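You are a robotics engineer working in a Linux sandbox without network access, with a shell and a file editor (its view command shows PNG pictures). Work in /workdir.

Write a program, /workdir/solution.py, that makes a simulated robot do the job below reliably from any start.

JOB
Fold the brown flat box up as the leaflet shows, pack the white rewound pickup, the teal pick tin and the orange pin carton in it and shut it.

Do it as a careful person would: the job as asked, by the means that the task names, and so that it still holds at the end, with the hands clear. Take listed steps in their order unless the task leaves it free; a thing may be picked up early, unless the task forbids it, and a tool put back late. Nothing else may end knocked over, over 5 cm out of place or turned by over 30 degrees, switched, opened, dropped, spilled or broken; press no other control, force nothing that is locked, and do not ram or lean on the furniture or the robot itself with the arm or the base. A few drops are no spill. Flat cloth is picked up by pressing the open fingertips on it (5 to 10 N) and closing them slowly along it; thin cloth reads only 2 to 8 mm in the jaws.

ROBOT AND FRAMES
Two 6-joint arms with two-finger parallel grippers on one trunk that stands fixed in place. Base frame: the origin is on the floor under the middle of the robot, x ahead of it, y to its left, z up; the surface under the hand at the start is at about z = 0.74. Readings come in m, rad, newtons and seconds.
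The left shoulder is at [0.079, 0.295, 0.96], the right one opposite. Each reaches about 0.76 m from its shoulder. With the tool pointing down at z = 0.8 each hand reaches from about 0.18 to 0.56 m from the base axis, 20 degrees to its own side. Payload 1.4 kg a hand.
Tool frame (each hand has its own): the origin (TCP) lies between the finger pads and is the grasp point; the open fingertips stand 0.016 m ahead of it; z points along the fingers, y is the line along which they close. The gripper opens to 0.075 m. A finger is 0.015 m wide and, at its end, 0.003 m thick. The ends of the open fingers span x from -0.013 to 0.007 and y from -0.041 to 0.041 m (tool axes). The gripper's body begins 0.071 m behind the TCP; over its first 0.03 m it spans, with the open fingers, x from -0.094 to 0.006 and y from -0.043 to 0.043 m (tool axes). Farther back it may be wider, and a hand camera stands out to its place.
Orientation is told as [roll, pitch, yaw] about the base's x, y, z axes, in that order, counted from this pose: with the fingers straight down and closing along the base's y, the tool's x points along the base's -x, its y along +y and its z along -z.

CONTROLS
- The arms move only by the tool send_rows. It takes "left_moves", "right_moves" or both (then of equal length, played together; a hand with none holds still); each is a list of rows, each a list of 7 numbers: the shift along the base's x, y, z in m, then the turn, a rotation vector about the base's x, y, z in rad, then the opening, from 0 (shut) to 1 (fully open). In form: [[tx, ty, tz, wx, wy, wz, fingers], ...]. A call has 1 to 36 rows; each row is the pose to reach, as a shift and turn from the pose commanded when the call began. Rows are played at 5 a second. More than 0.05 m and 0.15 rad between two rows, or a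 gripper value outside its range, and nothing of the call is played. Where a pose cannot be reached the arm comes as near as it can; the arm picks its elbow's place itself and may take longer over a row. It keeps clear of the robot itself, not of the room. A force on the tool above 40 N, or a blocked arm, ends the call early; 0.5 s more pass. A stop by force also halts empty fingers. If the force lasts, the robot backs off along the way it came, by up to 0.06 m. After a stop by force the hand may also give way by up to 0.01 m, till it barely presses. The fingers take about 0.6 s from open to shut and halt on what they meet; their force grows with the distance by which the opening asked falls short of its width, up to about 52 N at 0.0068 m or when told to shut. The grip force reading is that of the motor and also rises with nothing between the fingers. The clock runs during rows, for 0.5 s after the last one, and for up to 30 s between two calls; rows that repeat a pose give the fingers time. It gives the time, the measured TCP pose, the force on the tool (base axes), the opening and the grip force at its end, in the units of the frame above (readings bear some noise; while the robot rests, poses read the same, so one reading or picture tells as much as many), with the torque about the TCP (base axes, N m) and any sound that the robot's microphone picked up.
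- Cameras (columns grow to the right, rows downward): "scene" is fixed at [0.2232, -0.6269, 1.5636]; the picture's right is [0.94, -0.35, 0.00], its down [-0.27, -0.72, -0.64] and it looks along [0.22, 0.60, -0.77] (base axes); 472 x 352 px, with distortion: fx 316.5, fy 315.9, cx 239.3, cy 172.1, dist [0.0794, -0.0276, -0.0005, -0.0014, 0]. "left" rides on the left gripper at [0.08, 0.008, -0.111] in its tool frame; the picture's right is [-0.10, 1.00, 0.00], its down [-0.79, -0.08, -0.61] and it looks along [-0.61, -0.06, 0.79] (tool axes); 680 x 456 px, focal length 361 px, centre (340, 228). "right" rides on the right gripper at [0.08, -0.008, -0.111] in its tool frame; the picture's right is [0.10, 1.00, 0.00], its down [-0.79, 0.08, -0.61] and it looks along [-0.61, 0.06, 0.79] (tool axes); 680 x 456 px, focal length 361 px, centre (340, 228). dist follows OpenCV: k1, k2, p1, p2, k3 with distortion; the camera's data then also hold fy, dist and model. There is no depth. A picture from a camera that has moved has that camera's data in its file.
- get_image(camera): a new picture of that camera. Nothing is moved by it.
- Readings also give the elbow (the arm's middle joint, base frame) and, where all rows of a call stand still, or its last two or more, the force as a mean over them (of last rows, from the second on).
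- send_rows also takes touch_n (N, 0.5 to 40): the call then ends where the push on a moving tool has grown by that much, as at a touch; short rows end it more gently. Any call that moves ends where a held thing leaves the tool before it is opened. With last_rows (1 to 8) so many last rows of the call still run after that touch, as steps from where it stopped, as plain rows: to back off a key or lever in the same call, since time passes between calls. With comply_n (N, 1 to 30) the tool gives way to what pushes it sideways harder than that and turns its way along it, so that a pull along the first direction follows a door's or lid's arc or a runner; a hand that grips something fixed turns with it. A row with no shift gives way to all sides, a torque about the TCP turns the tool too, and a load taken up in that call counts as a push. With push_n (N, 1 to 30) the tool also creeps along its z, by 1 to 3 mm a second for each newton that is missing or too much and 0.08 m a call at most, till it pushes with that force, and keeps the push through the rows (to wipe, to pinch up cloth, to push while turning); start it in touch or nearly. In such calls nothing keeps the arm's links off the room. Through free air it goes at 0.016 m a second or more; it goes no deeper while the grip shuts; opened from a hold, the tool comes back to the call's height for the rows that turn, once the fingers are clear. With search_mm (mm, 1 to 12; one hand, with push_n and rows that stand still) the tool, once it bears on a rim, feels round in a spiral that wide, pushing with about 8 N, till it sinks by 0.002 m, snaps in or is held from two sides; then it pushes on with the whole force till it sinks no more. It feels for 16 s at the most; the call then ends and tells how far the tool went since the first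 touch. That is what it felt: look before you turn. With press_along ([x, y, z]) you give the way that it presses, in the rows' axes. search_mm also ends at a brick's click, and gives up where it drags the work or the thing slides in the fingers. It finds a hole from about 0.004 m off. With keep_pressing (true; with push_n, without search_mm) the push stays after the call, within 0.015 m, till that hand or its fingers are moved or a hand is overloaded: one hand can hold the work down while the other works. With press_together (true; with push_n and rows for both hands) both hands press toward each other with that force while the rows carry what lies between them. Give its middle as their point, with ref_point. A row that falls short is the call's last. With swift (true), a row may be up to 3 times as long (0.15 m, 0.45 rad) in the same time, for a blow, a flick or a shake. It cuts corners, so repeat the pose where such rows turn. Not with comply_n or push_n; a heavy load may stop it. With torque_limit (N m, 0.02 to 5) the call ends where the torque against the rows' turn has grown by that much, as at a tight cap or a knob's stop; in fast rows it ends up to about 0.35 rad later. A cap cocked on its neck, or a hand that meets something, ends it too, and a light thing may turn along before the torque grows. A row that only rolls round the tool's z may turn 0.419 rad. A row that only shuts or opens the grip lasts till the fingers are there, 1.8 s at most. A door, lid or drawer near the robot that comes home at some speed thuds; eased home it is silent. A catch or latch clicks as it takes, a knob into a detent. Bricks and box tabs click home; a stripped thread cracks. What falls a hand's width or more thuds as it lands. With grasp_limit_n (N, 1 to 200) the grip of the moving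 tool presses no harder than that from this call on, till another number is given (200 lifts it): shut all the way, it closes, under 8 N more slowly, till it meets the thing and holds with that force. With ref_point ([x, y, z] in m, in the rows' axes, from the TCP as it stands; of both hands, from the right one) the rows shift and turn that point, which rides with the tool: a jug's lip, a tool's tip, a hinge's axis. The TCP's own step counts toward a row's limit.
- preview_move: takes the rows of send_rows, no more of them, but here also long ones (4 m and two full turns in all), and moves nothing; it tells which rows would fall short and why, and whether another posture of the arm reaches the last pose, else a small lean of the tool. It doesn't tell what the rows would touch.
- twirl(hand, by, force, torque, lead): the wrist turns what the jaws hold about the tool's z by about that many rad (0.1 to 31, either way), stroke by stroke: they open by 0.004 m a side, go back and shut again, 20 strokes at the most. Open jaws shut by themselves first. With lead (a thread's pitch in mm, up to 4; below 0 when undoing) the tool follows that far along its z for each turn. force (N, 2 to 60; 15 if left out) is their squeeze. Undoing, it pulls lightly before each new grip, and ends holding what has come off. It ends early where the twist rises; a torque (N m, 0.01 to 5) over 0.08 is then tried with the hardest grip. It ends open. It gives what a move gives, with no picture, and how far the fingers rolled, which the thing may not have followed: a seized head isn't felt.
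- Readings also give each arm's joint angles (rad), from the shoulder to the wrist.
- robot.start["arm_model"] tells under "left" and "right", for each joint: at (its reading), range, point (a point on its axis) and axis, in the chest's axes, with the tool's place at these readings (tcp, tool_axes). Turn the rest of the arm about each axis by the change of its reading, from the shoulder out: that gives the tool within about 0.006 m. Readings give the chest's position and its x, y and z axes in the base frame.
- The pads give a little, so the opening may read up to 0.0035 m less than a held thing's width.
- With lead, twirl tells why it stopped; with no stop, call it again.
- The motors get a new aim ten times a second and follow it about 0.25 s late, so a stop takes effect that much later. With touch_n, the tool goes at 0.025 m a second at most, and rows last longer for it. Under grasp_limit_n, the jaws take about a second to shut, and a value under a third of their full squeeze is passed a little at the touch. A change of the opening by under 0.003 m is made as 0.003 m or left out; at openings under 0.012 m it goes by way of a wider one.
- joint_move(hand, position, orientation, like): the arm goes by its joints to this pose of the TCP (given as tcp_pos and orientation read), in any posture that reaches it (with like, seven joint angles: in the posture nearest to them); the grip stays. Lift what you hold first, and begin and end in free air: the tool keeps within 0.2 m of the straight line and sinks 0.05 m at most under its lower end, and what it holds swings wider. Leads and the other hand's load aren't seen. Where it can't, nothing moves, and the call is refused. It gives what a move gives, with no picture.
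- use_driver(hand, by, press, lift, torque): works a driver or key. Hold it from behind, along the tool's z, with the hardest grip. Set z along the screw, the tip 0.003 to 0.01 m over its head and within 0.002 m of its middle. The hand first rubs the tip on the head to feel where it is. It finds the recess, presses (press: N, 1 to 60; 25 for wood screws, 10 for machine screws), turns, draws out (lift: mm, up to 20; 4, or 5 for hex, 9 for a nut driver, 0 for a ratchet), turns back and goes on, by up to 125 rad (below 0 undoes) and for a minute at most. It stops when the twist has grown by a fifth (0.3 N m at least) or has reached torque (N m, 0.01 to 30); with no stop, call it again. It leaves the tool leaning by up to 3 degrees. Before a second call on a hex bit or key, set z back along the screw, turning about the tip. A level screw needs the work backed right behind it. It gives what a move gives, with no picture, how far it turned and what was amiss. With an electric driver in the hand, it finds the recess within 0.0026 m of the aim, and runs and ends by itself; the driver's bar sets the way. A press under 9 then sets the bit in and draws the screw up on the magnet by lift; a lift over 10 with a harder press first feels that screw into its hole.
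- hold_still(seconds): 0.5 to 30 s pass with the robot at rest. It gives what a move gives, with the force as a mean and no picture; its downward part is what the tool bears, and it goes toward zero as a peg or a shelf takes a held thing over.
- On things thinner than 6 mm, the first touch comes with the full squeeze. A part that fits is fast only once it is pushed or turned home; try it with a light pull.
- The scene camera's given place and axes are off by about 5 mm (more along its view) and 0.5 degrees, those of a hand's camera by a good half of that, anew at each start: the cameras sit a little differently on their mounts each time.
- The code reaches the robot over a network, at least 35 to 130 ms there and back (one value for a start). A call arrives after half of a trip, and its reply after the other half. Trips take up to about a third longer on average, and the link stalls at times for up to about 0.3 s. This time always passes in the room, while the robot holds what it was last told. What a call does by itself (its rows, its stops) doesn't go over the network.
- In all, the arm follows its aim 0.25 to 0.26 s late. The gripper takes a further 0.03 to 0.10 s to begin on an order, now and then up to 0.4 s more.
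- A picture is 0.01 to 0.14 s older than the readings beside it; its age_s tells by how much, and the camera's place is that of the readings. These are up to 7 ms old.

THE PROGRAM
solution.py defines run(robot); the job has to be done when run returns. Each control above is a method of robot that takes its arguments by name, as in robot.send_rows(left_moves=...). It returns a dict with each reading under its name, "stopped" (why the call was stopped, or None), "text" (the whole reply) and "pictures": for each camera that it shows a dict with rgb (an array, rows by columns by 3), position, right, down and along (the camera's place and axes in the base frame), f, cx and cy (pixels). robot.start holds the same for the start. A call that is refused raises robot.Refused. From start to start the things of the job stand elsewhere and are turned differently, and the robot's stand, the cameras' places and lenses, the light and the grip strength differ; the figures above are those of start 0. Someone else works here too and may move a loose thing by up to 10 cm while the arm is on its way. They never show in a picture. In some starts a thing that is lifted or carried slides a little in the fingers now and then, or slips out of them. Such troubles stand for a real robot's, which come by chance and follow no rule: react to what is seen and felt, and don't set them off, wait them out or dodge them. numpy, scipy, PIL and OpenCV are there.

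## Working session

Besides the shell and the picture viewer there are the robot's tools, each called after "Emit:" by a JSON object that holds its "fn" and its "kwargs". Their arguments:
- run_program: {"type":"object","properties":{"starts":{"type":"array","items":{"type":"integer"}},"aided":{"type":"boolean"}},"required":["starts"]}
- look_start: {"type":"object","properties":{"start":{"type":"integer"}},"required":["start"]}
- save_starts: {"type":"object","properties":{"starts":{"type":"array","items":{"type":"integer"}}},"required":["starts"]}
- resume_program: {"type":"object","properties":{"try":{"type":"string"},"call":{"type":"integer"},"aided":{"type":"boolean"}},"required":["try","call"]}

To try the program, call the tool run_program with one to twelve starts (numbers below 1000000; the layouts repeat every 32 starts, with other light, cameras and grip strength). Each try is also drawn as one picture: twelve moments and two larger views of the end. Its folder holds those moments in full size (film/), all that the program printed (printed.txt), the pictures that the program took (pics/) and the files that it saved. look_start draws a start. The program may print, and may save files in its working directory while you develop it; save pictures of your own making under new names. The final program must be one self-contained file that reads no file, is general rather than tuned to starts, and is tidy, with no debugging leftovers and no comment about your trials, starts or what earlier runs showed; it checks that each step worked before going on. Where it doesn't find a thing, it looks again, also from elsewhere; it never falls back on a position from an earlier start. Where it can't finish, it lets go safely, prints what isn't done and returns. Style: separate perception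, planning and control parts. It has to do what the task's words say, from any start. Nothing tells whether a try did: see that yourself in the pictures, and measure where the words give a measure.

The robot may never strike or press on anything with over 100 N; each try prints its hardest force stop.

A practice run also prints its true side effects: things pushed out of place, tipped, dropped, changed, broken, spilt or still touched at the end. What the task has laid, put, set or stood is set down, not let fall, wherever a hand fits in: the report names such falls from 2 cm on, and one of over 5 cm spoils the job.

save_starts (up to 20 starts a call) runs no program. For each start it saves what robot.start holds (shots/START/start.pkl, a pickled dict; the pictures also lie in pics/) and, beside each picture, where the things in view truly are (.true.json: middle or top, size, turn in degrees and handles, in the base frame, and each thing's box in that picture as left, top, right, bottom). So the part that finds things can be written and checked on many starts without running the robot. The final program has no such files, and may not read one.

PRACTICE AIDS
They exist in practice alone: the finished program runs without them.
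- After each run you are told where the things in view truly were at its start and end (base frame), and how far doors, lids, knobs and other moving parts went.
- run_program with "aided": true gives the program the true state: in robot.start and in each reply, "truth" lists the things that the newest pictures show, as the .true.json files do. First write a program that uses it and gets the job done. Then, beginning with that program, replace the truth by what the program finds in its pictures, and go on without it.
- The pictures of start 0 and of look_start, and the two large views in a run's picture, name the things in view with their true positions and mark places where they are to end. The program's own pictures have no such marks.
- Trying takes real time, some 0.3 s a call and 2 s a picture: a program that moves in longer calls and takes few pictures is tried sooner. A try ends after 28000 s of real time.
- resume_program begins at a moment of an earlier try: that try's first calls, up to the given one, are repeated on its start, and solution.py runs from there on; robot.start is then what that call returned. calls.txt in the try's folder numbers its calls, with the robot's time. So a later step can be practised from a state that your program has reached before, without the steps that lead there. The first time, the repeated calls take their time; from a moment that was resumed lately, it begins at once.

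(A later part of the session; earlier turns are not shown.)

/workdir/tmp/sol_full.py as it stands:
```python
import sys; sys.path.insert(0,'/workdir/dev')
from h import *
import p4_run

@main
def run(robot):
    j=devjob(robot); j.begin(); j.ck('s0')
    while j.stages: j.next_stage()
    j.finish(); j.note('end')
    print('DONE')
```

```bash
cd /workdir; grep -n "0.55, 0.25" dev/p3_job.py; grep -n "rest=6, grip=14" dev/p4_run.py; cp -r dev dev_bak10; cp tmp/sol_full.py solution.py; cat dev/h.py; cat tmp/short.sh tmp/sh2.sh
```

```text
379:        share, aslant = np.clip((back - 60) / 30, 0, 1), 37 + np.interp(wing, [60, 100], [0.55, 0.25]) * (90 - back)
478:        rig.move(**{hand: [lid.by_lip(first, wing, 0)]}, rest=6, grip=14)
511:            rig.move(**{hand: [lid.twisting(back, wing)]}, rest=6, grip=14)
"""experiment harness"""
from p2_ctl import *
import pickle,os,time,sys
from collections import Counter
np.set_printoptions(precision=1,suppress=True,linewidth=220)
SIGN={'left':1,'right':-1}
class Log:
    def __init__(s,robot): s.r=robot; s.start=robot.start; s.Refused=robot.Refused; s.log=[('start',{},robot.start)]; s.n=0; s.truth={}; s.eat(robot.start)
    def eat(s,o):
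        s.fresh={t['name'].replace('brown flat box','').strip():t for t in o.get('truth') or []}; s.truth.update(s.fresh)
    def __getattr__(s,n):
        def f(**k):
            o=getattr(s.r,n)(**k); s.log.append((n,k,o)); s.n+=1; s.eat(o); return o
        return f
    def save(s): pickle.dump(s.log,open('log.pkl','wb'))
SHORT={'left side':'LS','right side':'RS','left front ear':'lfe','right front ear':'rfe','left back ear':'lbe','right back ear':'rbe','front wall':'FW','wall top':'top','inner wall':'IW','back wall':'BW','lid':'lid','lid flap':'flap','left lid wing':'lw','right lid wing':'rw'}
HIDE=set(); RECS=[]
def ck(rig,name,**extra):
    pickle.dump(dict(n=rig.robot.n,arms=rig.arms,extra=extra),open(f'ck_{name}.pkl','wb')); open('cks.txt','a').write(f'{name} {rig.robot.n}\n')
def restore(robot,run,name):
    d=pickle.load(open(f'/workdir/runs/{run}/ck_{name}.pkl','rb')); rig=Rig.__new__(Rig); rig.robot=robot; rig.arms=d['arms']; rig.heard=[]; rig.reply=robot.start; robot.n=d['n']
    for a in rig.arms.values():
        if not hasattr(a.chain,'drift'): aim=a.aim; a.adopt(a.offsets,a.mount); a.aim=aim
        if not hasattr(a,'effort'): a.effort=np.zeros(3); a.aim=a.true_tool(a.chain.solve(a.told,a.joints)[0])
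    return rig,d['extra']
def rep(rig,B,tag='',hands=HANDS):
    f=rig.robot.fresh; s=f'[{rig.robot.n}] {tag}: '+' '.join(f"{v}={f[k]['now']:.0f}" for k,v in SHORT.items() if k in f and abs(f[k]['now'])>.5 and v not in HIDE)
    if '' in f: b=f['']; s+=f" box{(np.array(b['centre'])*1000).round().astype(int).tolist()} {b['yaw']:.0f} t{b['tilt']}"
    for h in hands:
        a=rig.arms[h]; s+=f" |{h[0]} tip{(apply(inverse(B)@a.tool,TIP)*1000).round(1).tolist()} P{(a.push@B[:3,:3]).round(1).tolist()} w{a.width*1000:.0f}"
    if rig.reply['stopped']: s+=' STOP '+rig.reply['stopped']
    if rig.heard: s+=' '+str(rig.heard); rig.heard=[]
    print(s)
def park(h): return hand_pose((.27,SIGN[h]*.33,.96),-SIGN[h]*.3)
def views(h,c):
    s=SIGN[h]
    return [hand_pose((c[0]-.03,c[1]+s*.10,.89),-s*.9,(0,s*.15)),hand_pose((c[0]-.07,c[1]+s*.03,.92),0),hand_pose((c[0]-.06,c[1]+s*.03,.87),-s*.3,(-.35,0)),hand_pose((c[0]-.04,c[1]-s*.04,.87),s*.7,(0,s*.3))]
def hp(B,tip,yaw=0,lean=(0,0),finger=0):
    """box frame, mm & degrees; yaw 0 = slanted edge toward lid"""
    return B@hand_pose(np.array(tip)*MM,(yaw+90)*DEG,np.array(lean)*DEG,finger*MM)
def W(B,tip,yaw=0,lean=(0,0),f=(0,0,0),w=0,finger=0):
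    return Way(hp(B,tip,yaw,lean,finger),None if w is None else w*MM,B[:3,:3]@np.array(f,float))
def main(go):
    def run(robot):
        robot=Log(robot); out=sys.stdout; sys.stdout=open('log.txt','w',buffering=1)
        try: go(robot)
        except (GiveUp,Setback) as e: print('GIVEUP',e)
        finally:
            robot.save(); sys.stdout=out; print(open('log.txt').read().splitlines()[-1][:150])
    return run
NAMES={'left side':'left side','right side':'right side','left front ear':'left front ear','right front ear':'right front ear','left back ear':'left back ear','right back ear':'right back ear','front':'front wall','top':'wall top','inner':'inner wall','back':'back wall','lid':'lid','flap':'lid flap','left wing':'left lid wing','right wing':'right lid wing'}
def true_angles(robot): return {k:robot.truth[v]['now']*DEG for k,v in NAMES.items() if v in robot.truth}
def refit(rig,h,B,angles,loose,spread=(.02,.02,.04,.005,.005,.002)):
    s=rig.look(h); f=BoxFit(s,B,{k:v*DEG for k,v in angles.items()},np.array(spread),{k:v*DEG for k,v in loose.items()},spans=(20,14,9,6,4,3))
    t=rig.robot.truth['']; Bn=on_table(*f.box[:2,3],yaw_of(f.box))
    print(f'  fit n{f.count} s{f.share:.2f}',(f.box[:3,3]*1000).round(1),round(yaw_of(f.box)/DEG,1),'true',t['centre'],t['yaw'],{k:round(f.angles[k]/DEG) for k in loose})
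    return Bn,f
def devjob(robot,run=None,name=None):
    import p4_run
    class J(p4_run.Job):
        def note(s,tag,*hands): rep(s.rig,s.box,f"{s.rig.reply.get('time',0):.0f}s {tag}",hands)
        def ck(s,name): ck(s.rig,name,B=s.box,state={k:v for k,v in s.__dict__.items() if k!='rig'})
        def record(s,step,loose,doubts,fit):
            r=s.rig.robot; tr={k:round(v/DEG) for k,v in true_angles(r).items()}; t=r.truth.get('')
            RECS.append(dict(i=len(r.log)-1,step=step,box=s.box,angles=dict(s.angles),loose=loose,doubts=doubts,truth=tr,tbox=t and truebox(r),hand=fit.shot.hand,arm=pickle.dumps(s.rig.arms[fit.shot.hand])))
            pickle.dump(RECS,open('recs.pkl','wb'))
            off=(apply(inverse(s.box),fit.box[:3,3])/MM).round(1).tolist()
            print(f'  [{r.n}] fit {step} {fit.shot.hand[0]} n{fit.count} s{fit.share:.2f} d{off} {wrap(yaw_of(fit.box)-yaw_of(s.box))/DEG:.1f}',
                  ' '.join(f"{SHORT[NAMES[k]]}{'?' if k in doubts else ''}={fit.angles[k]/DEG:.0f}/{tr.get(k)}" for k in dict.fromkeys([*doubts,*loose]) if k in doubts or abs(fit.angles[k]/DEG-tr.get(k,0))>5))
    j=J(robot)
    if run:
        j.rig,e=restore(robot,run,name); j.__dict__.update(e.get('state',{})); j.box=e['B']
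    return j

def truebox(robot):
    t=robot.truth['']; return on_table(t['centre'][0],t['centre'][1],t['yaw']*DEG)

FRONT_DONE={'left side':90,'right side':90,'left front ear':90,'right front ear':90,'left back ear':84,'right back ear':84,'front':89.5,'top':81,'inner':98}

def logged_shots(run,ckname='cal'):
    log=pickle.load(open(f'/workdir/runs/{run}/log.pkl','rb')); d=pickle.load(open(f'/workdir/runs/{run}/ck_{ckname}.pkl','rb'))
    rig=Rig.__new__(Rig); rig.arms=d['arms']; rig.heard=[]; out=[]
    for n,k,o in log[1:]:
        if n=='get_image':
            if k['camera']!='scene': out.append(rig.shot_of(k['camera'],o['pictures'][k['camera']]))
        elif 'left_tcp_pos' in o: rig.take(o)
    return rig,out,d['extra']['B']
#!/bin/bash
# usage: short.sh run pattern
f=/workdir/runs/$1/log.txt; [ -f $f ] || f=/workdir/runs/$1/printed.txt
sed -E 's/ (LS|RS)=(89|9[0-3]) / /g; s/ (LS|RS)=(89|9[0-3]) / /g; s/ (lfe|rfe|lbe|rbe)=(8[0-9]|90)\b//g; s/ box\[[^]]*\] -?[0-9]+ t0//' $f | grep -E "${2:-.}" | cut -c1-${3:-170}
#!/bin/bash
# usage: sh2.sh run from-pattern nlines width
sed -n "/$2/,\$p" /workdir/runs/$1/log.txt | head -${3:-30} | sed -E 's/ (LS|RS)=(89|9[0-3]) / /g; s/ (LS|RS)=(89|9[0-3]) / /g; s/ (lfe|rfe|lbe|rbe)=(8[0-9]|90|-4[0-9]|-3[89])\b//g; s/ FW=(89|90)//; s/ box\[[^]]*\] -?[0-9]+ t0//; s/, /,/g; s/tip//g' | cut -c1-${4:-150}
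```

Emit:
{"fn": "run_program", "kwargs": {"starts": [40,52,56,33,46,36,47,51,44,48,49,34], "aided": true}}

```text
start 40: the program crashed; ended at 692 s after 234 calls; force stops 1, the hardest at 42 N; side effects: none; picture: runs/103_start40/film.png
truly, at the start (base frame, m): brown flat box middle [0.242, 0.138, 0.741], turned -123.0 degrees; white rewound pickup middle [0.391, 0.322, 0.749], turned 132.0 degrees; brown flat box inside top [0.244, 0.137, 0.743], turned -123.0 degrees; teal pick tin middle [0.336, -0.116, 0.748], turned -55.0 degrees; orange pin carton middle [0.235, -0.107, 0.748], turned 142.0 degrees; brown flat box right lid wing middle [0.312, -0.036, 0.741], turned to 0.0 degrees (shut 90.0, open 0.0); brown flat box right back ear middle [0.243, -0.003, 0.741], turned to 0.0 degrees (shut 90.0, open 0.0); brown flat box right side middle [0.178, 0.039, 0.741], turned to 0.0 degrees (shut 90.0, open 0.0); brown flat box lid middle [0.369, 0.056, 0.741], turned to -0.0 degrees (shut 90.0, open 0.0); brown flat box back wall middle [0.308, 0.096, 0.741], turned to -0.0 degrees (shut 90.0, open 0.0); brown flat box left side middle [0.307, 0.237, 0.741], turned to 0.0 degrees (shut 90.0, open 0.0); brown flat box left front ear middle [0.239, 0.281, 0.741], turned to -0.0 degrees (shut 90.0, open 0.0); brown flat box lid flap middle [0.426, 0.018, 0.741], turned to 0.0 degrees (shut 90.0, open 0.0); small valve middle [0.258, -0.229, 0.778], turned -90.0 degrees; brown flat box left back ear middle [0.372, 0.195, 0.741], turned to 0.0 degrees (shut 90.0, open 0.0); small valve middle [0.32, -0.229, 0.778], turned -90.0 degrees
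truly, at the end (base frame, m): brown flat box middle [0.358, 0.094, 0.741], turned -24.0 degrees; white rewound pickup middle [0.358, 0.365, 0.749], turned 143.0 degrees; brown flat box inside top [0.358, 0.096, 0.743], turned -24.0 degrees; teal pick tin middle [0.336, -0.116, 0.748], turned -55.0 degrees; orange pin carton middle [0.235, -0.107, 0.748], turned 142.0 degrees; brown flat box inner wall middle [0.321, 0.013, 0.803], turned to 1.2 degrees (shut 90.0, open 0.0); brown flat box right front ear middle [0.398, 0.016, 0.763], turned to 87.5 degrees (shut 90.0, open 0.0); brown flat box right side middle [0.446, 0.054, 0.763], turned to 90.5 degrees (shut 90.0, open 0.0); brown flat box wall top middle [0.323, 0.017, 0.779], turned to 24.5 degrees (shut 90.0, open 0.0); brown flat box right back ear middle [0.447, 0.117, 0.763], turned to 79.7 degrees (shut 90.0, open 0.0); brown flat box front wall middle [0.329, 0.03, 0.759], turned to 51.8 degrees (shut 90.0, open 0.0); brown flat box left front ear middle [0.273, 0.073, 0.762], turned to 88.1 degrees (shut 90.0, open 0.0); brown flat box back wall middle [0.39, 0.165, 0.741], turned to 0.0 degrees (shut 90.0, open 0.0); brown flat box left lid wing middle [0.323, 0.278, 0.742], turned to 0.4 degrees (shut 90.0, open 0.0); brown flat box left back ear middle [0.316, 0.176, 0.762], turned to 79.7 degrees (shut 90.0, open 0.0); brown flat box left side middle [0.27, 0.134, 0.763], turned to 91.2 degrees (shut 90.0, open 0.0)
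truly, parts that move: brown flat box right lid wing turns from 90 (shut) to 0 (open) degrees: 0 at the start, 0 to 0.9 on the way, 0.8 at the end; brown flat box right back ear turns from 90 (shut) to 0 (open) degrees: 0 at the start, -75.5 to 140 on the way, 79.7 at the end; brown flat box right side turns from 90 (shut) to 0 (open) degrees: 0 at the start, 0 to 159.8 on the way, 90.5 at the end; brown flat box lid turns from 90 (shut) to 0 (open) degrees: -0 at the start, -0 to 2.2 on the way, 0.4 at the end; brown flat box back wall turns from 90 (shut) to 0 (open) degrees: -0 at the start, -0.8 to 2.7 on the way, 0 at the end; brown flat box left side turns from 90 (shut) to 0 (open) degrees: 0 at the start, 0 to 160.2 on the way, 91.2 at the end; brown flat box left front ear turns from 90 (shut) to 0 (open) degrees: -0 at the start, -76.9 to 151.4 on the way, 88.1 at the end; brown flat box lid flap turns from 90 (shut) to 0 (open) degrees: 0 at the start, 0 to 0.1 on the way, 0.1 at the end
  [234] fit side r n208 s0.90 d[-0.9, -0.8, -1.4] -0.0 
Traceback (most recent call last):
  File "/workdir/dev/h.py", line 46, in run
    try: go(robot)
         ~~^^^^^^^
  File "solution.py", line 8, in run
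    while j.stages: j.next_stage()
                    ~~~~~~~~~~~~^^
  File "/workdir/dev/p4_run.py", line 757, in next_stage
    hand = self.approach(step, ends, in_doubt=bool(tried))
  File "/workdir/dev/p4_run.py", line 245, in approach
    self.arrange([(steps, ends), *self.stages[1:]])
    ~~~~~~~~~~~~^^^^^^^^^^^^^^^^^^^^^^^^^^^^^^^^^^^
  File "/workdir/dev/p4_run.py", line 189, in arrange
    self.turn_round(OTHER[carriers[0]])
    ~~~~~~~~~~~~~~~^^^^^^^^^^^^^^^^^^^^
  File "/workdir/dev/p4_run.py", line 221, in turn_round
    first, *sites = self.layout.best_turn(self.box, hand)[1]
                    ~~~~~~~~~~~~~~~~~~~~~^^^^^^^^^^^^^^^^
  File "/workdir/dev/p3_job.py", line 631, in best_turn
    cost, count, spot, ease = min(ends)
                              ~~~^^^^^^
ValueError: min() iterable argument is empty

start 52: the program ran to its end; ended at 912 s after 326 calls; force stops 0; side effects: none; picture: runs/103_start52/film.png
truly, at the start (base frame, m): brown flat box middle [0.273, 0.091, 0.741], turned -68.0 degrees; white rewound pickup middle [0.426, 0.359, 0.749], turned -171.0 degrees; brown flat box inside top [0.275, 0.092, 0.743], turned -68.0 degrees; teal pick tin middle [0.465, -0.054, 0.748], turned -21.0 degrees; orange pin carton middle [0.431, -0.145, 0.748], turned -61.0 degrees; rectifier valve middle [0.308, -0.281, 0.794], turned -55.0 degrees; black amplifier knob middle [0.25, -0.43, 0.749], turned -105.0 degrees; black amplifier knob middle [0.25, -0.37, 0.749], turned -130.0 degrees; valve amplifier middle [0.4, -0.49, 0.796], turned -90.0 degrees; power valve middle [0.37, -0.281, 0.788], turned -70.0 degrees; brown flat box left back ear middle [0.301, 0.229, 0.741], turned to 0.0 degrees (shut 90.0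, open 0.0); power valve middle [0.432, -0.281, 0.788], turned -120.0 degrees; small valve middle [0.308, -0.229, 0.778], turned -90.0 degrees; brown flat box left lid wing middle [0.375, 0.248, 0.741], turned to 0.0 degrees (shut 90.0, open 0.0); small valve middle [0.37, -0.229, 0.778], turned -90.0 degrees; brown flat box left side middle [0.229, 0.201, 0.741], turned to 0.0 degrees (shut 90.0, open 0.0)
truly, at the end (base frame, m): brown flat box middle [0.334, -0.007, 0.741], turned -80.0 degrees; white rewound pickup middle [0.329, 0.053, 0.752], turned -170.0 degrees; brown flat box inside top [0.336, -0.007, 0.743], turned -80.0 degrees; orange pin carton middle [0.431, -0.145, 0.748], turned -61.0 degrees; brown flat box wall top middle [0.282, -0.016, 0.785], turned to 89.7 degrees (shut 90.0, open 0.0); brown flat box front wall middle [0.278, -0.017, 0.763], turned to 89.3 degrees (shut 90.0, open 0.0); brown flat box left front ear middle [0.27, 0.052, 0.763], turned to 89.5 degrees (shut 90.0, open 0.0); brown flat box right side middle [0.351, -0.101, 0.763], turned to 91.6 degrees (shut 90.0, open 0.0); brown flat box right back ear middle [0.4, -0.068, 0.762], turned to 87.6 degrees (shut 90.0, open 0.0); brown flat box lid flap middle [0.495, 0.022, 0.85], turned to 72.8 degrees (shut 90.0, open 0.0); brown flat box lid middle [0.463, 0.016, 0.801], turned to 0.8 degrees (shut 90.0, open 0.0); brown flat box right lid wing middle [0.471, -0.077, 0.815], turned to 88.5 degrees (shut 90.0, open 0.0); brown flat box back wall middle [0.407, 0.006, 0.755], turned to 38.5 degrees (shut 90.0, open 0.0); brown flat box left side middle [0.318, 0.088, 0.763], turned to 89.2 degrees (shut 90.0, open 0.0); brown flat box left back ear middle [0.376, 0.074,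 0.763], turned to 84.5 degrees (shut 90.0, open 0.0); brown flat box left lid wing middle [0.439, 0.104, 0.815], turned to 94.4 degrees (shut 90.0, open 0.0)
truly, parts that move: brown flat box left back ear turns from 90 (shut) to 0 (open) degrees: 0 at the start, -74 to 146.6 on the way, 84.5 at the end; brown flat box left lid wing turns from 90 (shut) to 0 (open) degrees: 0 at the start, 0 to 159.7 on the way, 94.4 at the end; brown flat box left side turns from 90 (shut) to 0 (open) degrees: 0 at the start, 0 to 159.3 on the way, 89.2 at the end; brown flat box back wall turns from 90 (shut) to 0 (open) degrees: -0 at the start, -1.4 to 46 on the way, 38.5 at the end; brown flat box front wall turns from 90 (shut) to 0 (open) degrees: -0 at the start, -0.1 to 90.6 on the way, 89.3 at the end; brown flat box lid turns from 90 (shut) to 0 (open) degrees: -0 at the start, -0.2 to 9.4 on the way, 0.8 at the end; brown flat box wall top turns from 90 (shut) to 0 (open) degrees: -0 at the start, -0 to 98.1 on the way, 89.7 at the end; brown flat box right side turns from 90 (shut) to 0 (open) degrees: 0 at the start, 0 to 160 on the way, 91.6 at the end
GIVEUP the tin isn't to be found

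start 56: the program ran to its end; ended at 1227 s after 438 calls; force stops 0; side effects: none; picture: runs/103_start56/film.png
truly, at the start (base frame, m): brown flat box middle [0.325, 0.115, 0.741], turned -85.0 degrees; white rewound pickup middle [0.356, 0.31, 0.749], turned 152.0 degrees; brown flat box inside top [0.327, 0.115, 0.743], turned -85.0 degrees; teal pick tin middle [0.475, -0.125, 0.748], turned -4.0 degrees; orange pin carton middle [0.278, -0.109, 0.748], turned -11.0 degrees; brown flat box right front ear middle [0.257, -0.01, 0.741], turned to -0.0 degrees (shut 90.0, open 0.0); brown flat box right side middle [0.337, -0.003, 0.741], turned to 0.0 degrees (shut 90.0, open 0.0); brown flat box left side middle [0.314, 0.232, 0.741], turned to 0.0 degrees (shut 90.0, open 0.0); brown flat box left back ear middle [0.391, 0.24, 0.741], turned to 0.0 degrees (shut 90.0, open 0.0); brown flat box front wall middle [0.248, 0.107, 0.741], turned to -0.0 degrees (shut 90.0, open 0.0); brown flat box wall top middle [0.223, 0.105, 0.741], turned to -0.0 degrees (shut 90.0, open 0.0); brown flat box right back ear middle [0.414, 0.005, 0.741], turned to 0.0 degrees (shut 90.0, open 0.0); brown flat box inner wall middle [0.198, 0.103, 0.741], turned to -0.0 degrees (shut 90.0, open 0.0); small valve middle [0.308, -0.229, 0.778], turned -90.0 degrees; brown flat box left lid wing middle [0.468, 0.236, 0.741], turned to 0.0 degrees (shut 90.0, open 0.0); brown flat box left front ear middle [0.234, 0.225, 0.741], turned to -0.0 degrees (shut 90.0, open 0.0)
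truly, at the end (base frame, m): brown flat box middle [0.343, 0.025, 0.741], turned -74.0 degrees; white rewound pickup middle [0.332, 0.083, 0.752], turned -165.0 degrees; brown flat box inside top [0.344, 0.026, 0.743], turned -74.0 degrees; teal pick tin middle [0.361, -0.023, 0.751], turned -13.0 degrees; orange pin carton middle [0.278, -0.109, 0.748], turned -11.0 degrees; small valve middle [0.37, -0.229, 0.778], turned -90.0 degrees; small valve middle [0.432, -0.229, 0.778], turned -90.0 degrees; small valve middle [0.308, -0.229, 0.778], turned -90.0 degrees; power valve middle [0.37, -0.281, 0.788], turned -70.0 degrees; brown flat box left side middle [0.317, 0.118, 0.763], turned to 89.5 degrees (shut 90.0, open 0.0); brown flat box right side middle [0.368, -0.067, 0.763], turned to 91.7 degrees (shut 90.0, open 0.0); rectifier valve middle [0.308, -0.281, 0.794], turned -55.0 degrees; power valve middle [0.432, -0.281, 0.788], turned -120.0 degrees; valve block middle [0.37, -0.255, 0.749], turned -90.0 degrees; brown flat box right front ear middle [0.31, -0.055, 0.762], turned to 89.6 degrees (shut 90.0, open 0.0); brown flat box left lid wing middle [0.434, 0.145, 0.817], turned to 93.0 degrees (shut 90.0, open 0.0)
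truly, parts that move: brown flat box right front ear turns from 90 (shut) to 0 (open) degrees: -0 at the start, -75.5 to 151.9 on the way, 89.6 at the end; brown flat box right side turns from 90 (shut) to 0 (open) degrees: 0 at the start, 0 to 159.8 on the way, 91.7 at the end; brown flat box left side turns from 90 (shut) to 0 (open) degrees: 0 at the start, 0 to 159 on the way, 89.5 at the end; brown flat box left back ear turns from 90 (shut) to 0 (open) degrees: 0 at the start, -72.9 to 147.5 on the way, 85.2 at the end; brown flat box front wall turns from 90 (shut) to 0 (open) degrees: -0 at the start, -0 to 90.6 on the way, 89.3 at the end; brown flat box wall top turns from 90 (shut) to 0 (open) degrees: -0 at the start, -0 to 98.6 on the way, 92 at the end; brown flat box right back ear turns from 90 (shut) to 0 (open) degrees: 0 at the start, -75.4 to 146.8 on the way, 87.7 at the end; brown flat box inner wall turns from 90 (shut) to 0 (open) degrees: -0 at the start, -0 to 109.1 on the way, 87.1 at the end
GIVEUP the carton can't be packed

start 33: the program ran to its end; ended at 1011 s after 341 calls; force stops 0; side effects: none; picture: runs/103_start33/film.png
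truly, at the start (base frame, m): brown flat box middle [0.384, 0.104, 0.741], turned 84.0 degrees; white rewound pickup middle [0.479, 0.301, 0.749], turned 19.0 degrees; brown flat box inside top [0.382, 0.104, 0.743], turned 84.0 degrees; teal pick tin middle [0.436, -0.117, 0.748], turned 3.0 degrees; orange pin carton middle [0.578, -0.157, 0.748], turned 166.0 degrees; brown flat box right back ear middle [0.319, 0.23, 0.741], turned to 0.0 degrees (shut 90.0, open 0.0); brown flat box right side middle [0.397, 0.222, 0.741], turned to -0.0 degrees (shut 90.0, open 0.0); brown flat box right lid wing middle [0.243, 0.227, 0.741], turned to 0.0 degrees (shut 90.0, open 0.0); brown flat box back wall middle [0.306, 0.112, 0.741], turned to -0.0 degrees (shut 90.0, open 0.0); black amplifier knob middle [0.35, -0.42, 0.749], turned -130.0 degrees; rectifier valve middle [0.408, -0.331, 0.794], turned -55.0 degrees; black amplifier knob middle [0.35, -0.48, 0.749], turned -105.0 degrees; brown flat box lid middle [0.234, 0.12, 0.741], turned to -0.0 degrees (shut 90.0, open 0.0); brown flat box right front ear middle [0.476, 0.213, 0.741], turned to -0.0 degrees (shut 90.0, open 0.0); small valve middle [0.408, -0.279, 0.778], turned -90.0 degrees; brown flat box lid flap middle [0.165, 0.128, 0.741], turned to -0.0 degrees (shut 90.0, open 0.0)
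truly, at the end (base frame, m): brown flat box inside top [0.341, 0.011, 0.743], turned -80.0 degrees; rectifier valve middle [0.408, -0.331, 0.794], turned -55.0 degrees; small valve middle [0.408, -0.279, 0.778], turned -90.0 degrees; black amplifier knob middle [0.35, -0.42, 0.749], turned -130.0 degrees; power valve middle [0.47, -0.331, 0.788], turned -70.0 degrees; white power lead middle [0.316, 0.45, 0.742]; small valve middle [0.47, -0.279, 0.778], turned -90.0 degrees; black amplifier knob middle [0.35, -0.48, 0.749], turned -105.0 degrees; white power plug middle [0.427, 0.426, 0.745], turned 90.0 degrees; valve block middle [0.47, -0.305, 0.749], turned -90.0 degrees; brown flat box left side middle [0.323, 0.106, 0.763], turned to 91.7 degrees (shut 90.0, open 0.0); brown flat box left lid wing middle [0.33, 0.102, 0.766], turned to 92.4 degrees (shut 90.0, open 0.0); power valve middle [0.532, -0.331, 0.788], turned -120.0 degrees; white power plug middle [0.427, 0.474, 0.745], turned 90.0 degrees; brown flat box right side middle [0.356, -0.083, 0.763], turned to 91.8 degrees (shut 90.0, open 0.0); yellow patch plug middle [0.417, 0.536, 0.747], turned 90.0 degrees
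truly, parts that move: brown flat box right back ear turns from 90 (shut) to 0 (open) degrees: 0 at the start, -75.4 to 147.6 on the way, 89.4 at the end; brown flat box right side turns from 90 (shut) to 0 (open) degrees: -0 at the start, -0 to 159.8 on the way, 91.8 at the end; brown flat box right lid wing turns from 90 (shut) to 0 (open) degrees: 0 at the start, -2.4 to 155.6 on the way, 90.7 at the end; brown flat box back wall turns from 90 (shut) to 0 (open) degrees: -0 at the start, -1.1 to 90.6 on the way, 87.3 at the end; brown flat box lid turns from 90 (shut) to 0 (open) degrees: -0 at the start, -0.5 to 96.4 on the way, 96.3 at the end; brown flat box right front ear turns from 90 (shut) to 0 (open) degrees: -0 at the start, -75.4 to 151.3 on the way, 89.6 at the end; brown flat box lid flap turns from 90 (shut) to 0 (open) degrees: -0 at the start, -15.3 to 129.2 on the way, 83.2 at the end; brown flat box left back ear turns from 90 (shut) to 0 (open) degrees: 0 at the start, -75.5 to 144.9 on the way, 89.4 at the end
DONE

start 46: the program ran to its end; ended at 991 s after 350 calls; force stops 0; side effects: none; picture: runs/103_start46/film.png
truly, at the start (base frame, m): brown flat box middle [0.489, -0.052, 0.741], turned 83.0 degrees; white rewound pickup middle [0.452, 0.113, 0.749], turned 16.0 degrees; brown flat box inside top [0.487, -0.052, 0.743], turned 83.0 degrees; teal pick tin middle [0.526, -0.282, 0.748], turned -173.0 degrees; orange pin carton middle [0.336, -0.343, 0.748], turned -140.0 degrees; brown flat box right lid wing middle [0.348, 0.072, 0.741], turned to 0.0 degrees (shut 90.0, open 0.0); brown flat box lid flap middle [0.27, -0.027, 0.741], turned to 0.0 degrees (shut 90.0, open 0.0); brown flat box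 lid middle [0.338, -0.035, 0.741], turned to -0.0 degrees (shut 90.0, open 0.0); brown flat box left lid wing middle [0.324, -0.141, 0.741], turned to 0.0 degrees (shut 90.0, open 0.0); brown flat box left back ear middle [0.398, -0.16, 0.741], turned to 0.0 degrees (shut 90.0, open 0.0); brown flat box right back ear middle [0.425, 0.074, 0.741], turned to 0.0 degrees (shut 90.0, open 0.0); brown flat box back wall middle [0.411, -0.043, 0.741], turned to -0.0 degrees (shut 90.0, open 0.0); brown flat box left side middle [0.475, -0.169, 0.741], turned to 0.0 degrees (shut 90.0, open 0.0); small valve middle [0.408, -0.429, 0.778], turned -90.0 degrees; brown flat box right side middle [0.502, 0.065, 0.741], turned to 0.0 degrees (shut 90.0, open 0.0); small valve middle [0.47, -0.429, 0.778], turned -90.0 degrees
truly, at the end (base frame, m): brown flat box middle [0.386, -0.016, 0.776], turned -71.0 degrees; white rewound pickup middle [0.452, 0.12, 0.749], turned 16.0 degrees; teal pick tin middle [0.532, -0.283, 0.748], turned 177.0 degrees; orange pin carton middle [0.352, -0.355, 0.748], turned -171.0 degrees; brown flat box left side middle [0.367, 0.079, 0.793], turned to 91.7 degrees (shut 90.0, open 0.0); brown flat box right side middle [0.43, -0.103, 0.793], turned to 88.8 degrees (shut 90.0, open 0.0); brown flat box left back ear middle [0.415, 0.07, 0.759], turned to 87.6 degrees (shut 90.0, open 0.0); white power lead middle [0.316, 0.3, 0.742]; brown flat box front wall middle [0.356, -0.026, 0.828], turned to 89.3 degrees (shut 90.0, open 0.0); brown flat box wall top middle [0.371, -0.021, 0.843], turned to 83.1 degrees (shut 90.0, open 0.0); white power plug middle [0.427, 0.276, 0.745], turned 90.0 degrees; brown flat box right back ear middle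 [0.464, -0.066, 0.759], turned to 83.9 degrees (shut 90.0, open 0.0); brown flat box left lid wing middle [0.49, 0.118, 0.757], turned to 87.7 degrees (shut 90.0, open 0.0); white power plug middle [0.427, 0.324, 0.745], turned 90.0 degrees; brown flat box back wall middle [0.449, 0.006, 0.742], turned to 38.1 degrees (shut 90.0, open 0.0); small valve middle [0.47, -0.429, 0.778], turned -90.0 degrees
truly, parts that move: brown flat box right lid wing turns from 90 (shut) to 0 (open) degrees: 0 at the start, -3.4 to 151.8 on the way, 89.8 at the end; brown flat box lid flap turns from 90 (shut) to 0 (open) degrees: 0 at the start, -14 to 126.4 on the way, 71.6 at the end; brown flat box lid turns from 90 (shut) to 0 (open) degrees: -0 at the start, -0.3 to 8.1 on the way, -0.2 at the end; brown flat box left lid wing turns from 90 (shut) to 0 (open) degrees: 0 at the start, 0 to 156.2 on the way, 87.7 at the end; brown flat box left back ear turns from 90 (shut) to 0 (open) degrees: 0 at the start, -74.6 to 148.9 on the way, 87.6 at the end; brown flat box right back ear turns from 90 (shut) to 0 (open) degrees: 0 at the start, -74.4 to 146.6 on the way, 83.9 at the end; brown flat box back wall turns from 90 (shut) to 0 (open) degrees: -0 at the start, -1.7 to 81.5 on the way, 38.1 at the end; brown flat box left side turns from 90 (shut) to 0 (open) degrees: 0 at the start, 0 to 159.5 on the way, 91.7 at the end
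GIVEUP the pickup can't be packed

start 36: the program crashed; ended at 1128 s after 386 calls; force stops 0; side effects: flat box lid is still touched; picture: runs/103_start36/film.png
truly, at the start (base frame, m): brown flat box middle [0.339, 0.144, 0.741], turned -118.0 degrees; white rewound pickup middle [0.441, 0.35, 0.749], turned 154.0 degrees; brown flat box inside top [0.34, 0.143, 0.743], turned -118.0 degrees; teal pick tin middle [0.478, -0.133, 0.748], turned -8.0 degrees; orange pin carton middle [0.375, -0.131, 0.748], turned 67.0 degrees; valve amplifier middle [0.45, -0.49, 0.796], turned -90.0 degrees; black amplifier knob middle [0.3, -0.43, 0.749], turned -105.0 degrees; brown flat box left front ear middle [0.324, 0.285, 0.741], turned to -0.0 degrees (shut 90.0, open 0.0); brown flat box front wall middle [0.27, 0.181, 0.741], turned to -0.0 degrees (shut 90.0, open 0.0); brown flat box wall top middle [0.248, 0.192, 0.741], turned to -0.0 degrees (shut 90.0, open 0.0); brown flat box left side middle [0.394, 0.248, 0.741], turned to 0.0 degrees (shut 90.0, open 0.0); black amplifier knob middle [0.3, -0.37, 0.749], turned -130.0 degrees; brown flat box inner wall middle [0.226, 0.204, 0.741], turned to -0.0 degrees (shut 90.0, open 0.0); rectifier valve middle [0.358, -0.281, 0.794], turned -55.0 degrees; power valve middle [0.42, -0.281, 0.788], turned -70.0 degrees; power valve middle [0.482, -0.281, 0.788], turned -120.0 degrees
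truly, at the end (base frame, m): brown flat box middle [0.299, -0.01, 0.741], turned -88.0 degrees; white rewound pickup middle [0.302, 0.044, 0.752], turned -176.0 degrees; brown flat box inside top [0.301, -0.01, 0.743], turned -88.0 degrees; teal pick tin middle [0.309, -0.06, 0.751], turned -12.0 degrees; orange pin carton middle [0.303, 0.003, 0.751], turned 3.0 degrees; brown flat box lid flap middle [0.411, -0.006, 0.881], turned to 72.5 degrees (shut 90.0, open 0.0); brown flat box lid middle [0.402, -0.007, 0.823], turned to 10.9 degrees (shut 90.0, open 0.0); brown flat box right lid wing middle [0.392, -0.1, 0.832], turned to 85.9 degrees (shut 90.0, open 0.0); brown flat box left lid wing middle [0.387, 0.084, 0.832], turned to 93.9 degrees (shut 90.0, open 0.0); brown flat box back wall middle [0.368, -0.008, 0.759], turned to 54.2 degrees (shut 90.0, open 0.0); brown flat box right side middle [0.302, -0.107, 0.763], turned to 89.1 degrees (shut 90.0, open 0.0); brown flat box right front ear middle [0.248, -0.081, 0.763], turned to 89.5 degrees (shut 90.0, open 0.0); brown flat box right back ear middle [0.356, -0.081, 0.763], turned to 86.4 degrees (shut 90.0, open 0.0); brown flat box left back ear middle [0.351, 0.064, 0.763], turned to 87.0 degrees (shut 90.0, open 0.0); brown flat box wall top middle [0.245, -0.012, 0.785], turned to 90.2 degrees (shut 90.0, open 0.0); brown flat box inner wall middle [0.249, -0.011, 0.763], turned to 88.8 degrees (shut 90.0, open 0.0)
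truly, parts that move: brown flat box left front ear turns from 90 (shut) to 0 (open) degrees: -0 at the start, -74.7 to 151 on the way, 89.5 at the end; brown flat box front wall turns from 90 (shut) to 0 (open) degrees: -0 at the start, -0.3 to 90.7 on the way, 89.3 at the end; brown flat box wall top turns from 90 (shut) to 0 (open) degrees: -0 at the start, -0 to 98.5 on the way, 90.2 at the end; brown flat box left side turns from 90 (shut) to 0 (open) degrees: 0 at the start, 0 to 159.6 on the way, 89.9 at the end; brown flat box inner wall turns from 90 (shut) to 0 (open) degrees: -0 at the start, -0 to 109.7 on the way, 88.8 at the end; brown flat box right front ear turns from 90 (shut) to 0 (open) degrees: -0 at the start, -74.1 to 151.2 on the way, 89.5 at the end; brown flat box right side turns from 90 (shut) to 0 (open) degrees: 0 at the start, 0 to 159.4 on the way, 89.1 at the end; brown flat box back wall turns from 90 (shut) to 0 (open) degrees: -0 at the start, -0.7 to 90.6 on the way, 54.2 at the end
age
    self.ACTIONS[step](self, hand)
    ~~~~~~~~~~~~~~~~~~^^^^^^^^^^^^
  File "/workdir/dev/p4_run.py", line 662, in shut
    self.tuck(hand, lid, corner)
    ~~~~~~~~~^^^^^^^^^^^^^^^^^^^
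  File "/workdir/dev/p4_run.py", line 713, in tuck
    inward = min(self.dip_flap(hand, lid, angle, spot), 1.5)
                 ~~~~~~~~~~~~~^^^^^^^^^^^^^^^^^^^^^^^^
  File "/workdir/dev/p4_run.py", line 707, in dip_flap
    raise Setback("the flap doesn't go into the box")
p2_ctl.Setback: the flap doesn't go into the box

During handling of the above exception, another exception occurred:

Traceback (most recent call last):
  File "/workdir/dev/h.py", line 46, in run
    try: go(robot)
         ~~^^^^^^^
  File "solution.py", line 8, in run
    while j.stages: j.next_stage()
                    ~~~~~~~~~~~~^^
  File "/workdir/dev/p4_run.py", line 774, in next_stage
    self.withdraw()
    ~~~~~~~~~~~~~^^
  File "/workdir/dev/p4_run.py", line 179, in withdraw
    self.stand_by(*HANDS)
    ~~~~~~~~~~~~~^^^^^^^^
  File "/workdir/dev/p4_run.py", line 162, in stand_by
    self.rig.fly({hand: Way(within_reach(self.chains[hand], ready_way(self.box, hand).pose, parked(hand).pose))
    ~~~~~~~~~~~~^^^^^^^^^^^^^^^^^^^^^^^^^^^^^^^^^^^^^^^^^^^^^^^^^^^^^^^^^^^^^^^^^^^^^^^^^^^^^^^^^^^^^^^^^^^^^^^
  File "/workdir/dev/p2_ctl.py", line 174, in fly
    self.move(**paths, step=0.04, **options)
    ~~~~~~~~~^^^^^^^^^^^^^^^^^^^^^^^^^^^^^^^
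  File "/workdir/dev/p2_ctl.py", line 161, in move
    stopped, row = self.send({hand: order[first:first + 36] for hand, order in orders.items()}, grip)
                   ~~~~~~~~~^^^^^^^^^^^^^^^^^^^^^^^^^^^^^^^^^^^^^^^^^^^^^^^^^^^^^^^^^^^^^^^^^^^^^^^^^
  File "/workdir/dev/p2_ctl.py", line 194, in send
    self.take(self.robot.send_rows(**arguments))
              ~~~~~~~~~~~~~~~~~~~~^^^^^^^^^^^^^
  File "/workdir/dev/h.py", line 13, in f
    o=getattr(s.r,n)(**k); s.log.append((n,k,o)); s.n+=1; s.eat(o); return o
Refused: row 1 steps farther than a row can; nothing moved

start 47: the program ran to its end; ended at 1079 s after 362 calls; force stops 0; side effects: none; picture: runs/103_start47/film.png
truly, at the start (base frame, m): brown flat box middle [0.444, 0.07, 0.741], turned -101.0 degrees; white rewound pickup middle [0.395, 0.305, 0.749], turned -68.0 degrees; brown flat box inside top [0.446, 0.07, 0.743], turned -101.0 degrees; teal pick tin middle [0.558, -0.139, 0.748], turned -168.0 degrees; orange pin carton middle [0.393, -0.137, 0.748], turned 55.0 degrees; brown flat box inner wall middle [0.319, 0.093, 0.741], turned to -0.0 degrees (shut 90.0, open 0.0); brown flat box wall top middle [0.343, 0.089, 0.741], turned to -0.0 degrees (shut 90.0, open 0.0); black amplifier knob middle [0.35, -0.42, 0.749], turned -130.0 degrees; black amplifier knob middle [0.35, -0.48, 0.749], turned -105.0 degrees; brown flat box front wall middle [0.367, 0.084, 0.741], turned to -0.0 degrees (shut 90.0, open 0.0); rectifier valve middle [0.408, -0.331, 0.794], turned -55.0 degrees; brown flat box left front ear middle [0.387, 0.201, 0.741], turned to -0.0 degrees (shut 90.0, open 0.0); brown flat box right front ear middle [0.344, -0.031, 0.741], turned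 to -0.0 degrees (shut 90.0, open 0.0); small valve middle [0.408, -0.279, 0.778], turned -90.0 degrees; brown flat box left side middle [0.466, 0.186, 0.741], turned to 0.0 degrees (shut 90.0, open 0.0); power valve middle [0.47, -0.331, 0.788], turned -70.0 degrees
truly, at the end (base frame, m): brown flat box inside top [0.334, 0.002, 0.743], turned -77.0 degrees; rectifier valve middle [0.408, -0.331, 0.794], turned -55.0 degrees; small valve middle [0.408, -0.279, 0.778], turned -90.0 degrees; black amplifier knob middle [0.35, -0.42, 0.749], turned -130.0 degrees; white power lead middle [0.316, 0.45, 0.742]; power valve middle [0.47, -0.331, 0.788], turned -70.0 degrees; small valve middle [0.47, -0.279, 0.778], turned -90.0 degrees; black amplifier knob middle [0.35, -0.48, 0.749], turned -105.0 degrees; white power plug middle [0.427, 0.426, 0.745], turned 90.0 degrees; valve block middle [0.47, -0.305, 0.749], turned -90.0 degrees; brown flat box left side middle [0.31, 0.095, 0.763], turned to 91.3 degrees (shut 90.0, open 0.0); brown flat box left lid wing middle [0.317, 0.092, 0.766], turned to 92.4 degrees (shut 90.0, open 0.0); white power plug middle [0.427, 0.474, 0.745], turned 90.0 degrees; power valve middle [0.532, -0.331, 0.788], turned -120.0 degrees; brown flat box right side middle [0.354, -0.092, 0.763], turned to 89.9 degrees (shut 90.0, open 0.0); brown flat box right lid wing middle [0.359, -0.087, 0.766], turned to 88.0 degrees (shut 90.0, open 0.0)
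truly, parts that move: brown flat box inner wall turns from 90 (shut) to 0 (open) degrees: -0 at the start, -0 to 111.2 on the way, 94.4 at the end; brown flat box wall top turns from 90 (shut) to 0 (open) degrees: -0 at the start, -0 to 98.5 on the way, 84.6 at the end; brown flat box front wall turns from 90 (shut) to 0 (open) degrees: -0 at the start, -0 to 90.6 on the way, 89.3 at the end; brown flat box left front ear turns from 90 (shut) to 0 (open) degrees: -0 at the start, -76.4 to 151 on the way, 89.6 at the end; brown flat box right front ear turns from 90 (shut) to 0 (open) degrees: -0 at the start, -76.7 to 151.3 on the way, 89.5 at the end; brown flat box left side turns from 90 (shut) to 0 (open) degrees: 0 at the start, 0 to 160.1 on the way, 91.3 at the end; brown flat box right side turns from 90 (shut) to 0 (open) degrees: 0 at the start, 0 to 160.2 on the way, 89.9 at the end; brown flat box back wall turns from 90 (shut) to 0 (open) degrees: -0 at the start, -1.8 to 90.6 on the way, 87.3 at the end
DONE

start 51: the program ran to its end; ended at 1844 s after 685 calls; force stops 0; side effects: none; picture: runs/103_start51/film.png
truly, at the start (base frame, m): brown flat box middle [0.434, 0.029, 0.741], turned -86.0 degrees; white rewound pickup middle [0.322, 0.26, 0.749], turned 179.0 degrees; brown flat box inside top [0.436, 0.029, 0.743], turned -86.0 degrees; teal pick tin middle [0.456, -0.211, 0.748], turned 92.0 degrees; orange pin carton middle [0.561, -0.158, 0.748], turned 1.0 degrees; brown flat box left front ear middle [0.346, 0.141, 0.741], turned to -0.0 degrees (shut 90.0, open 0.0); brown flat box left side middle [0.426, 0.147, 0.741], turned to 0.0 degrees (shut 90.0, open 0.0); black amplifier knob middle [0.35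, -0.48, 0.749], turned -105.0 degrees; black amplifier knob middle [0.35, -0.42, 0.749], turned -130.0 degrees; brown flat box left back ear middle [0.504, 0.152, 0.741], turned to 0.0 degrees (shut 90.0, open 0.0); brown flat box front wall middle [0.356, 0.023, 0.741], turned to -0.0 degrees (shut 90.0, open 0.0); brown flat box wall top middle [0.331, 0.022, 0.741], turned to -0.0 degrees (shut 90.0, open 0.0); brown flat box inner wall middle [0.307, 0.02, 0.741], turned to -0.0 degrees (shut 90.0, open 0.0); rectifier valve middle [0.408, -0.331, 0.794], turned -55.0 degrees; brown flat box back wall middle [0.512, 0.034, 0.741], turned to -0.0 degrees (shut 90.0, open 0.0); brown flat box left lid wing middle [0.58, 0.146, 0.741], turned to 0.0 degrees (shut 90.0, open 0.0)
truly, at the end (base frame, m): brown flat box middle [0.337, -0.043, 0.741], turned -116.0 degrees; white rewound pickup middle [0.373, -0.003, 0.752], turned 156.0 degrees; brown flat box inside top [0.339, -0.044, 0.743], turned -116.0 degrees; teal pick tin middle [0.309, -0.096, 0.751], turned 132.0 degrees; orange pin carton middle [0.359, -0.039, 0.751], turned -21.0 degrees; brown flat box left side middle [0.38, 0.044, 0.763], turned to 89.3 degrees (shut 90.0, open 0.0); brown flat box right side middle [0.295, -0.13, 0.763], turned to 89.1 degrees (shut 90.0, open 0.0); brown flat box left lid wing middle [0.48, -0.006, 0.819], turned to 76.5 degrees (shut 90.0, open 0.0); brown flat box right lid wing middle [0.397, -0.175, 0.819], turned to 87.2 degrees (shut 90.0, open 0.0); brown flat box right front ear middle [0.259, -0.082, 0.763], turned to 89.5 degrees (shut 90.0, open 0.0); brown flat box left back ear middle [0.419, -0.002, 0.763], turned to 84.4 degrees (shut 90.0, open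 0.0); brown flat box right back ear middle [0.355, -0.132, 0.763], turned to 84.0 degrees (shut 90.0, open 0.0); small valve middle [0.408, -0.279, 0.778], turned -90.0 degrees; brown flat box wall top middle [0.289, -0.019, 0.784], turned to 90.7 degrees (shut 90.0, open 0.0); rectifier valve middle [0.408, -0.331, 0.794], turned -55.0 degrees; brown flat box inner wall middle [0.293, -0.021, 0.763], turned to 88.4 degrees (shut 90.0, open 0.0)
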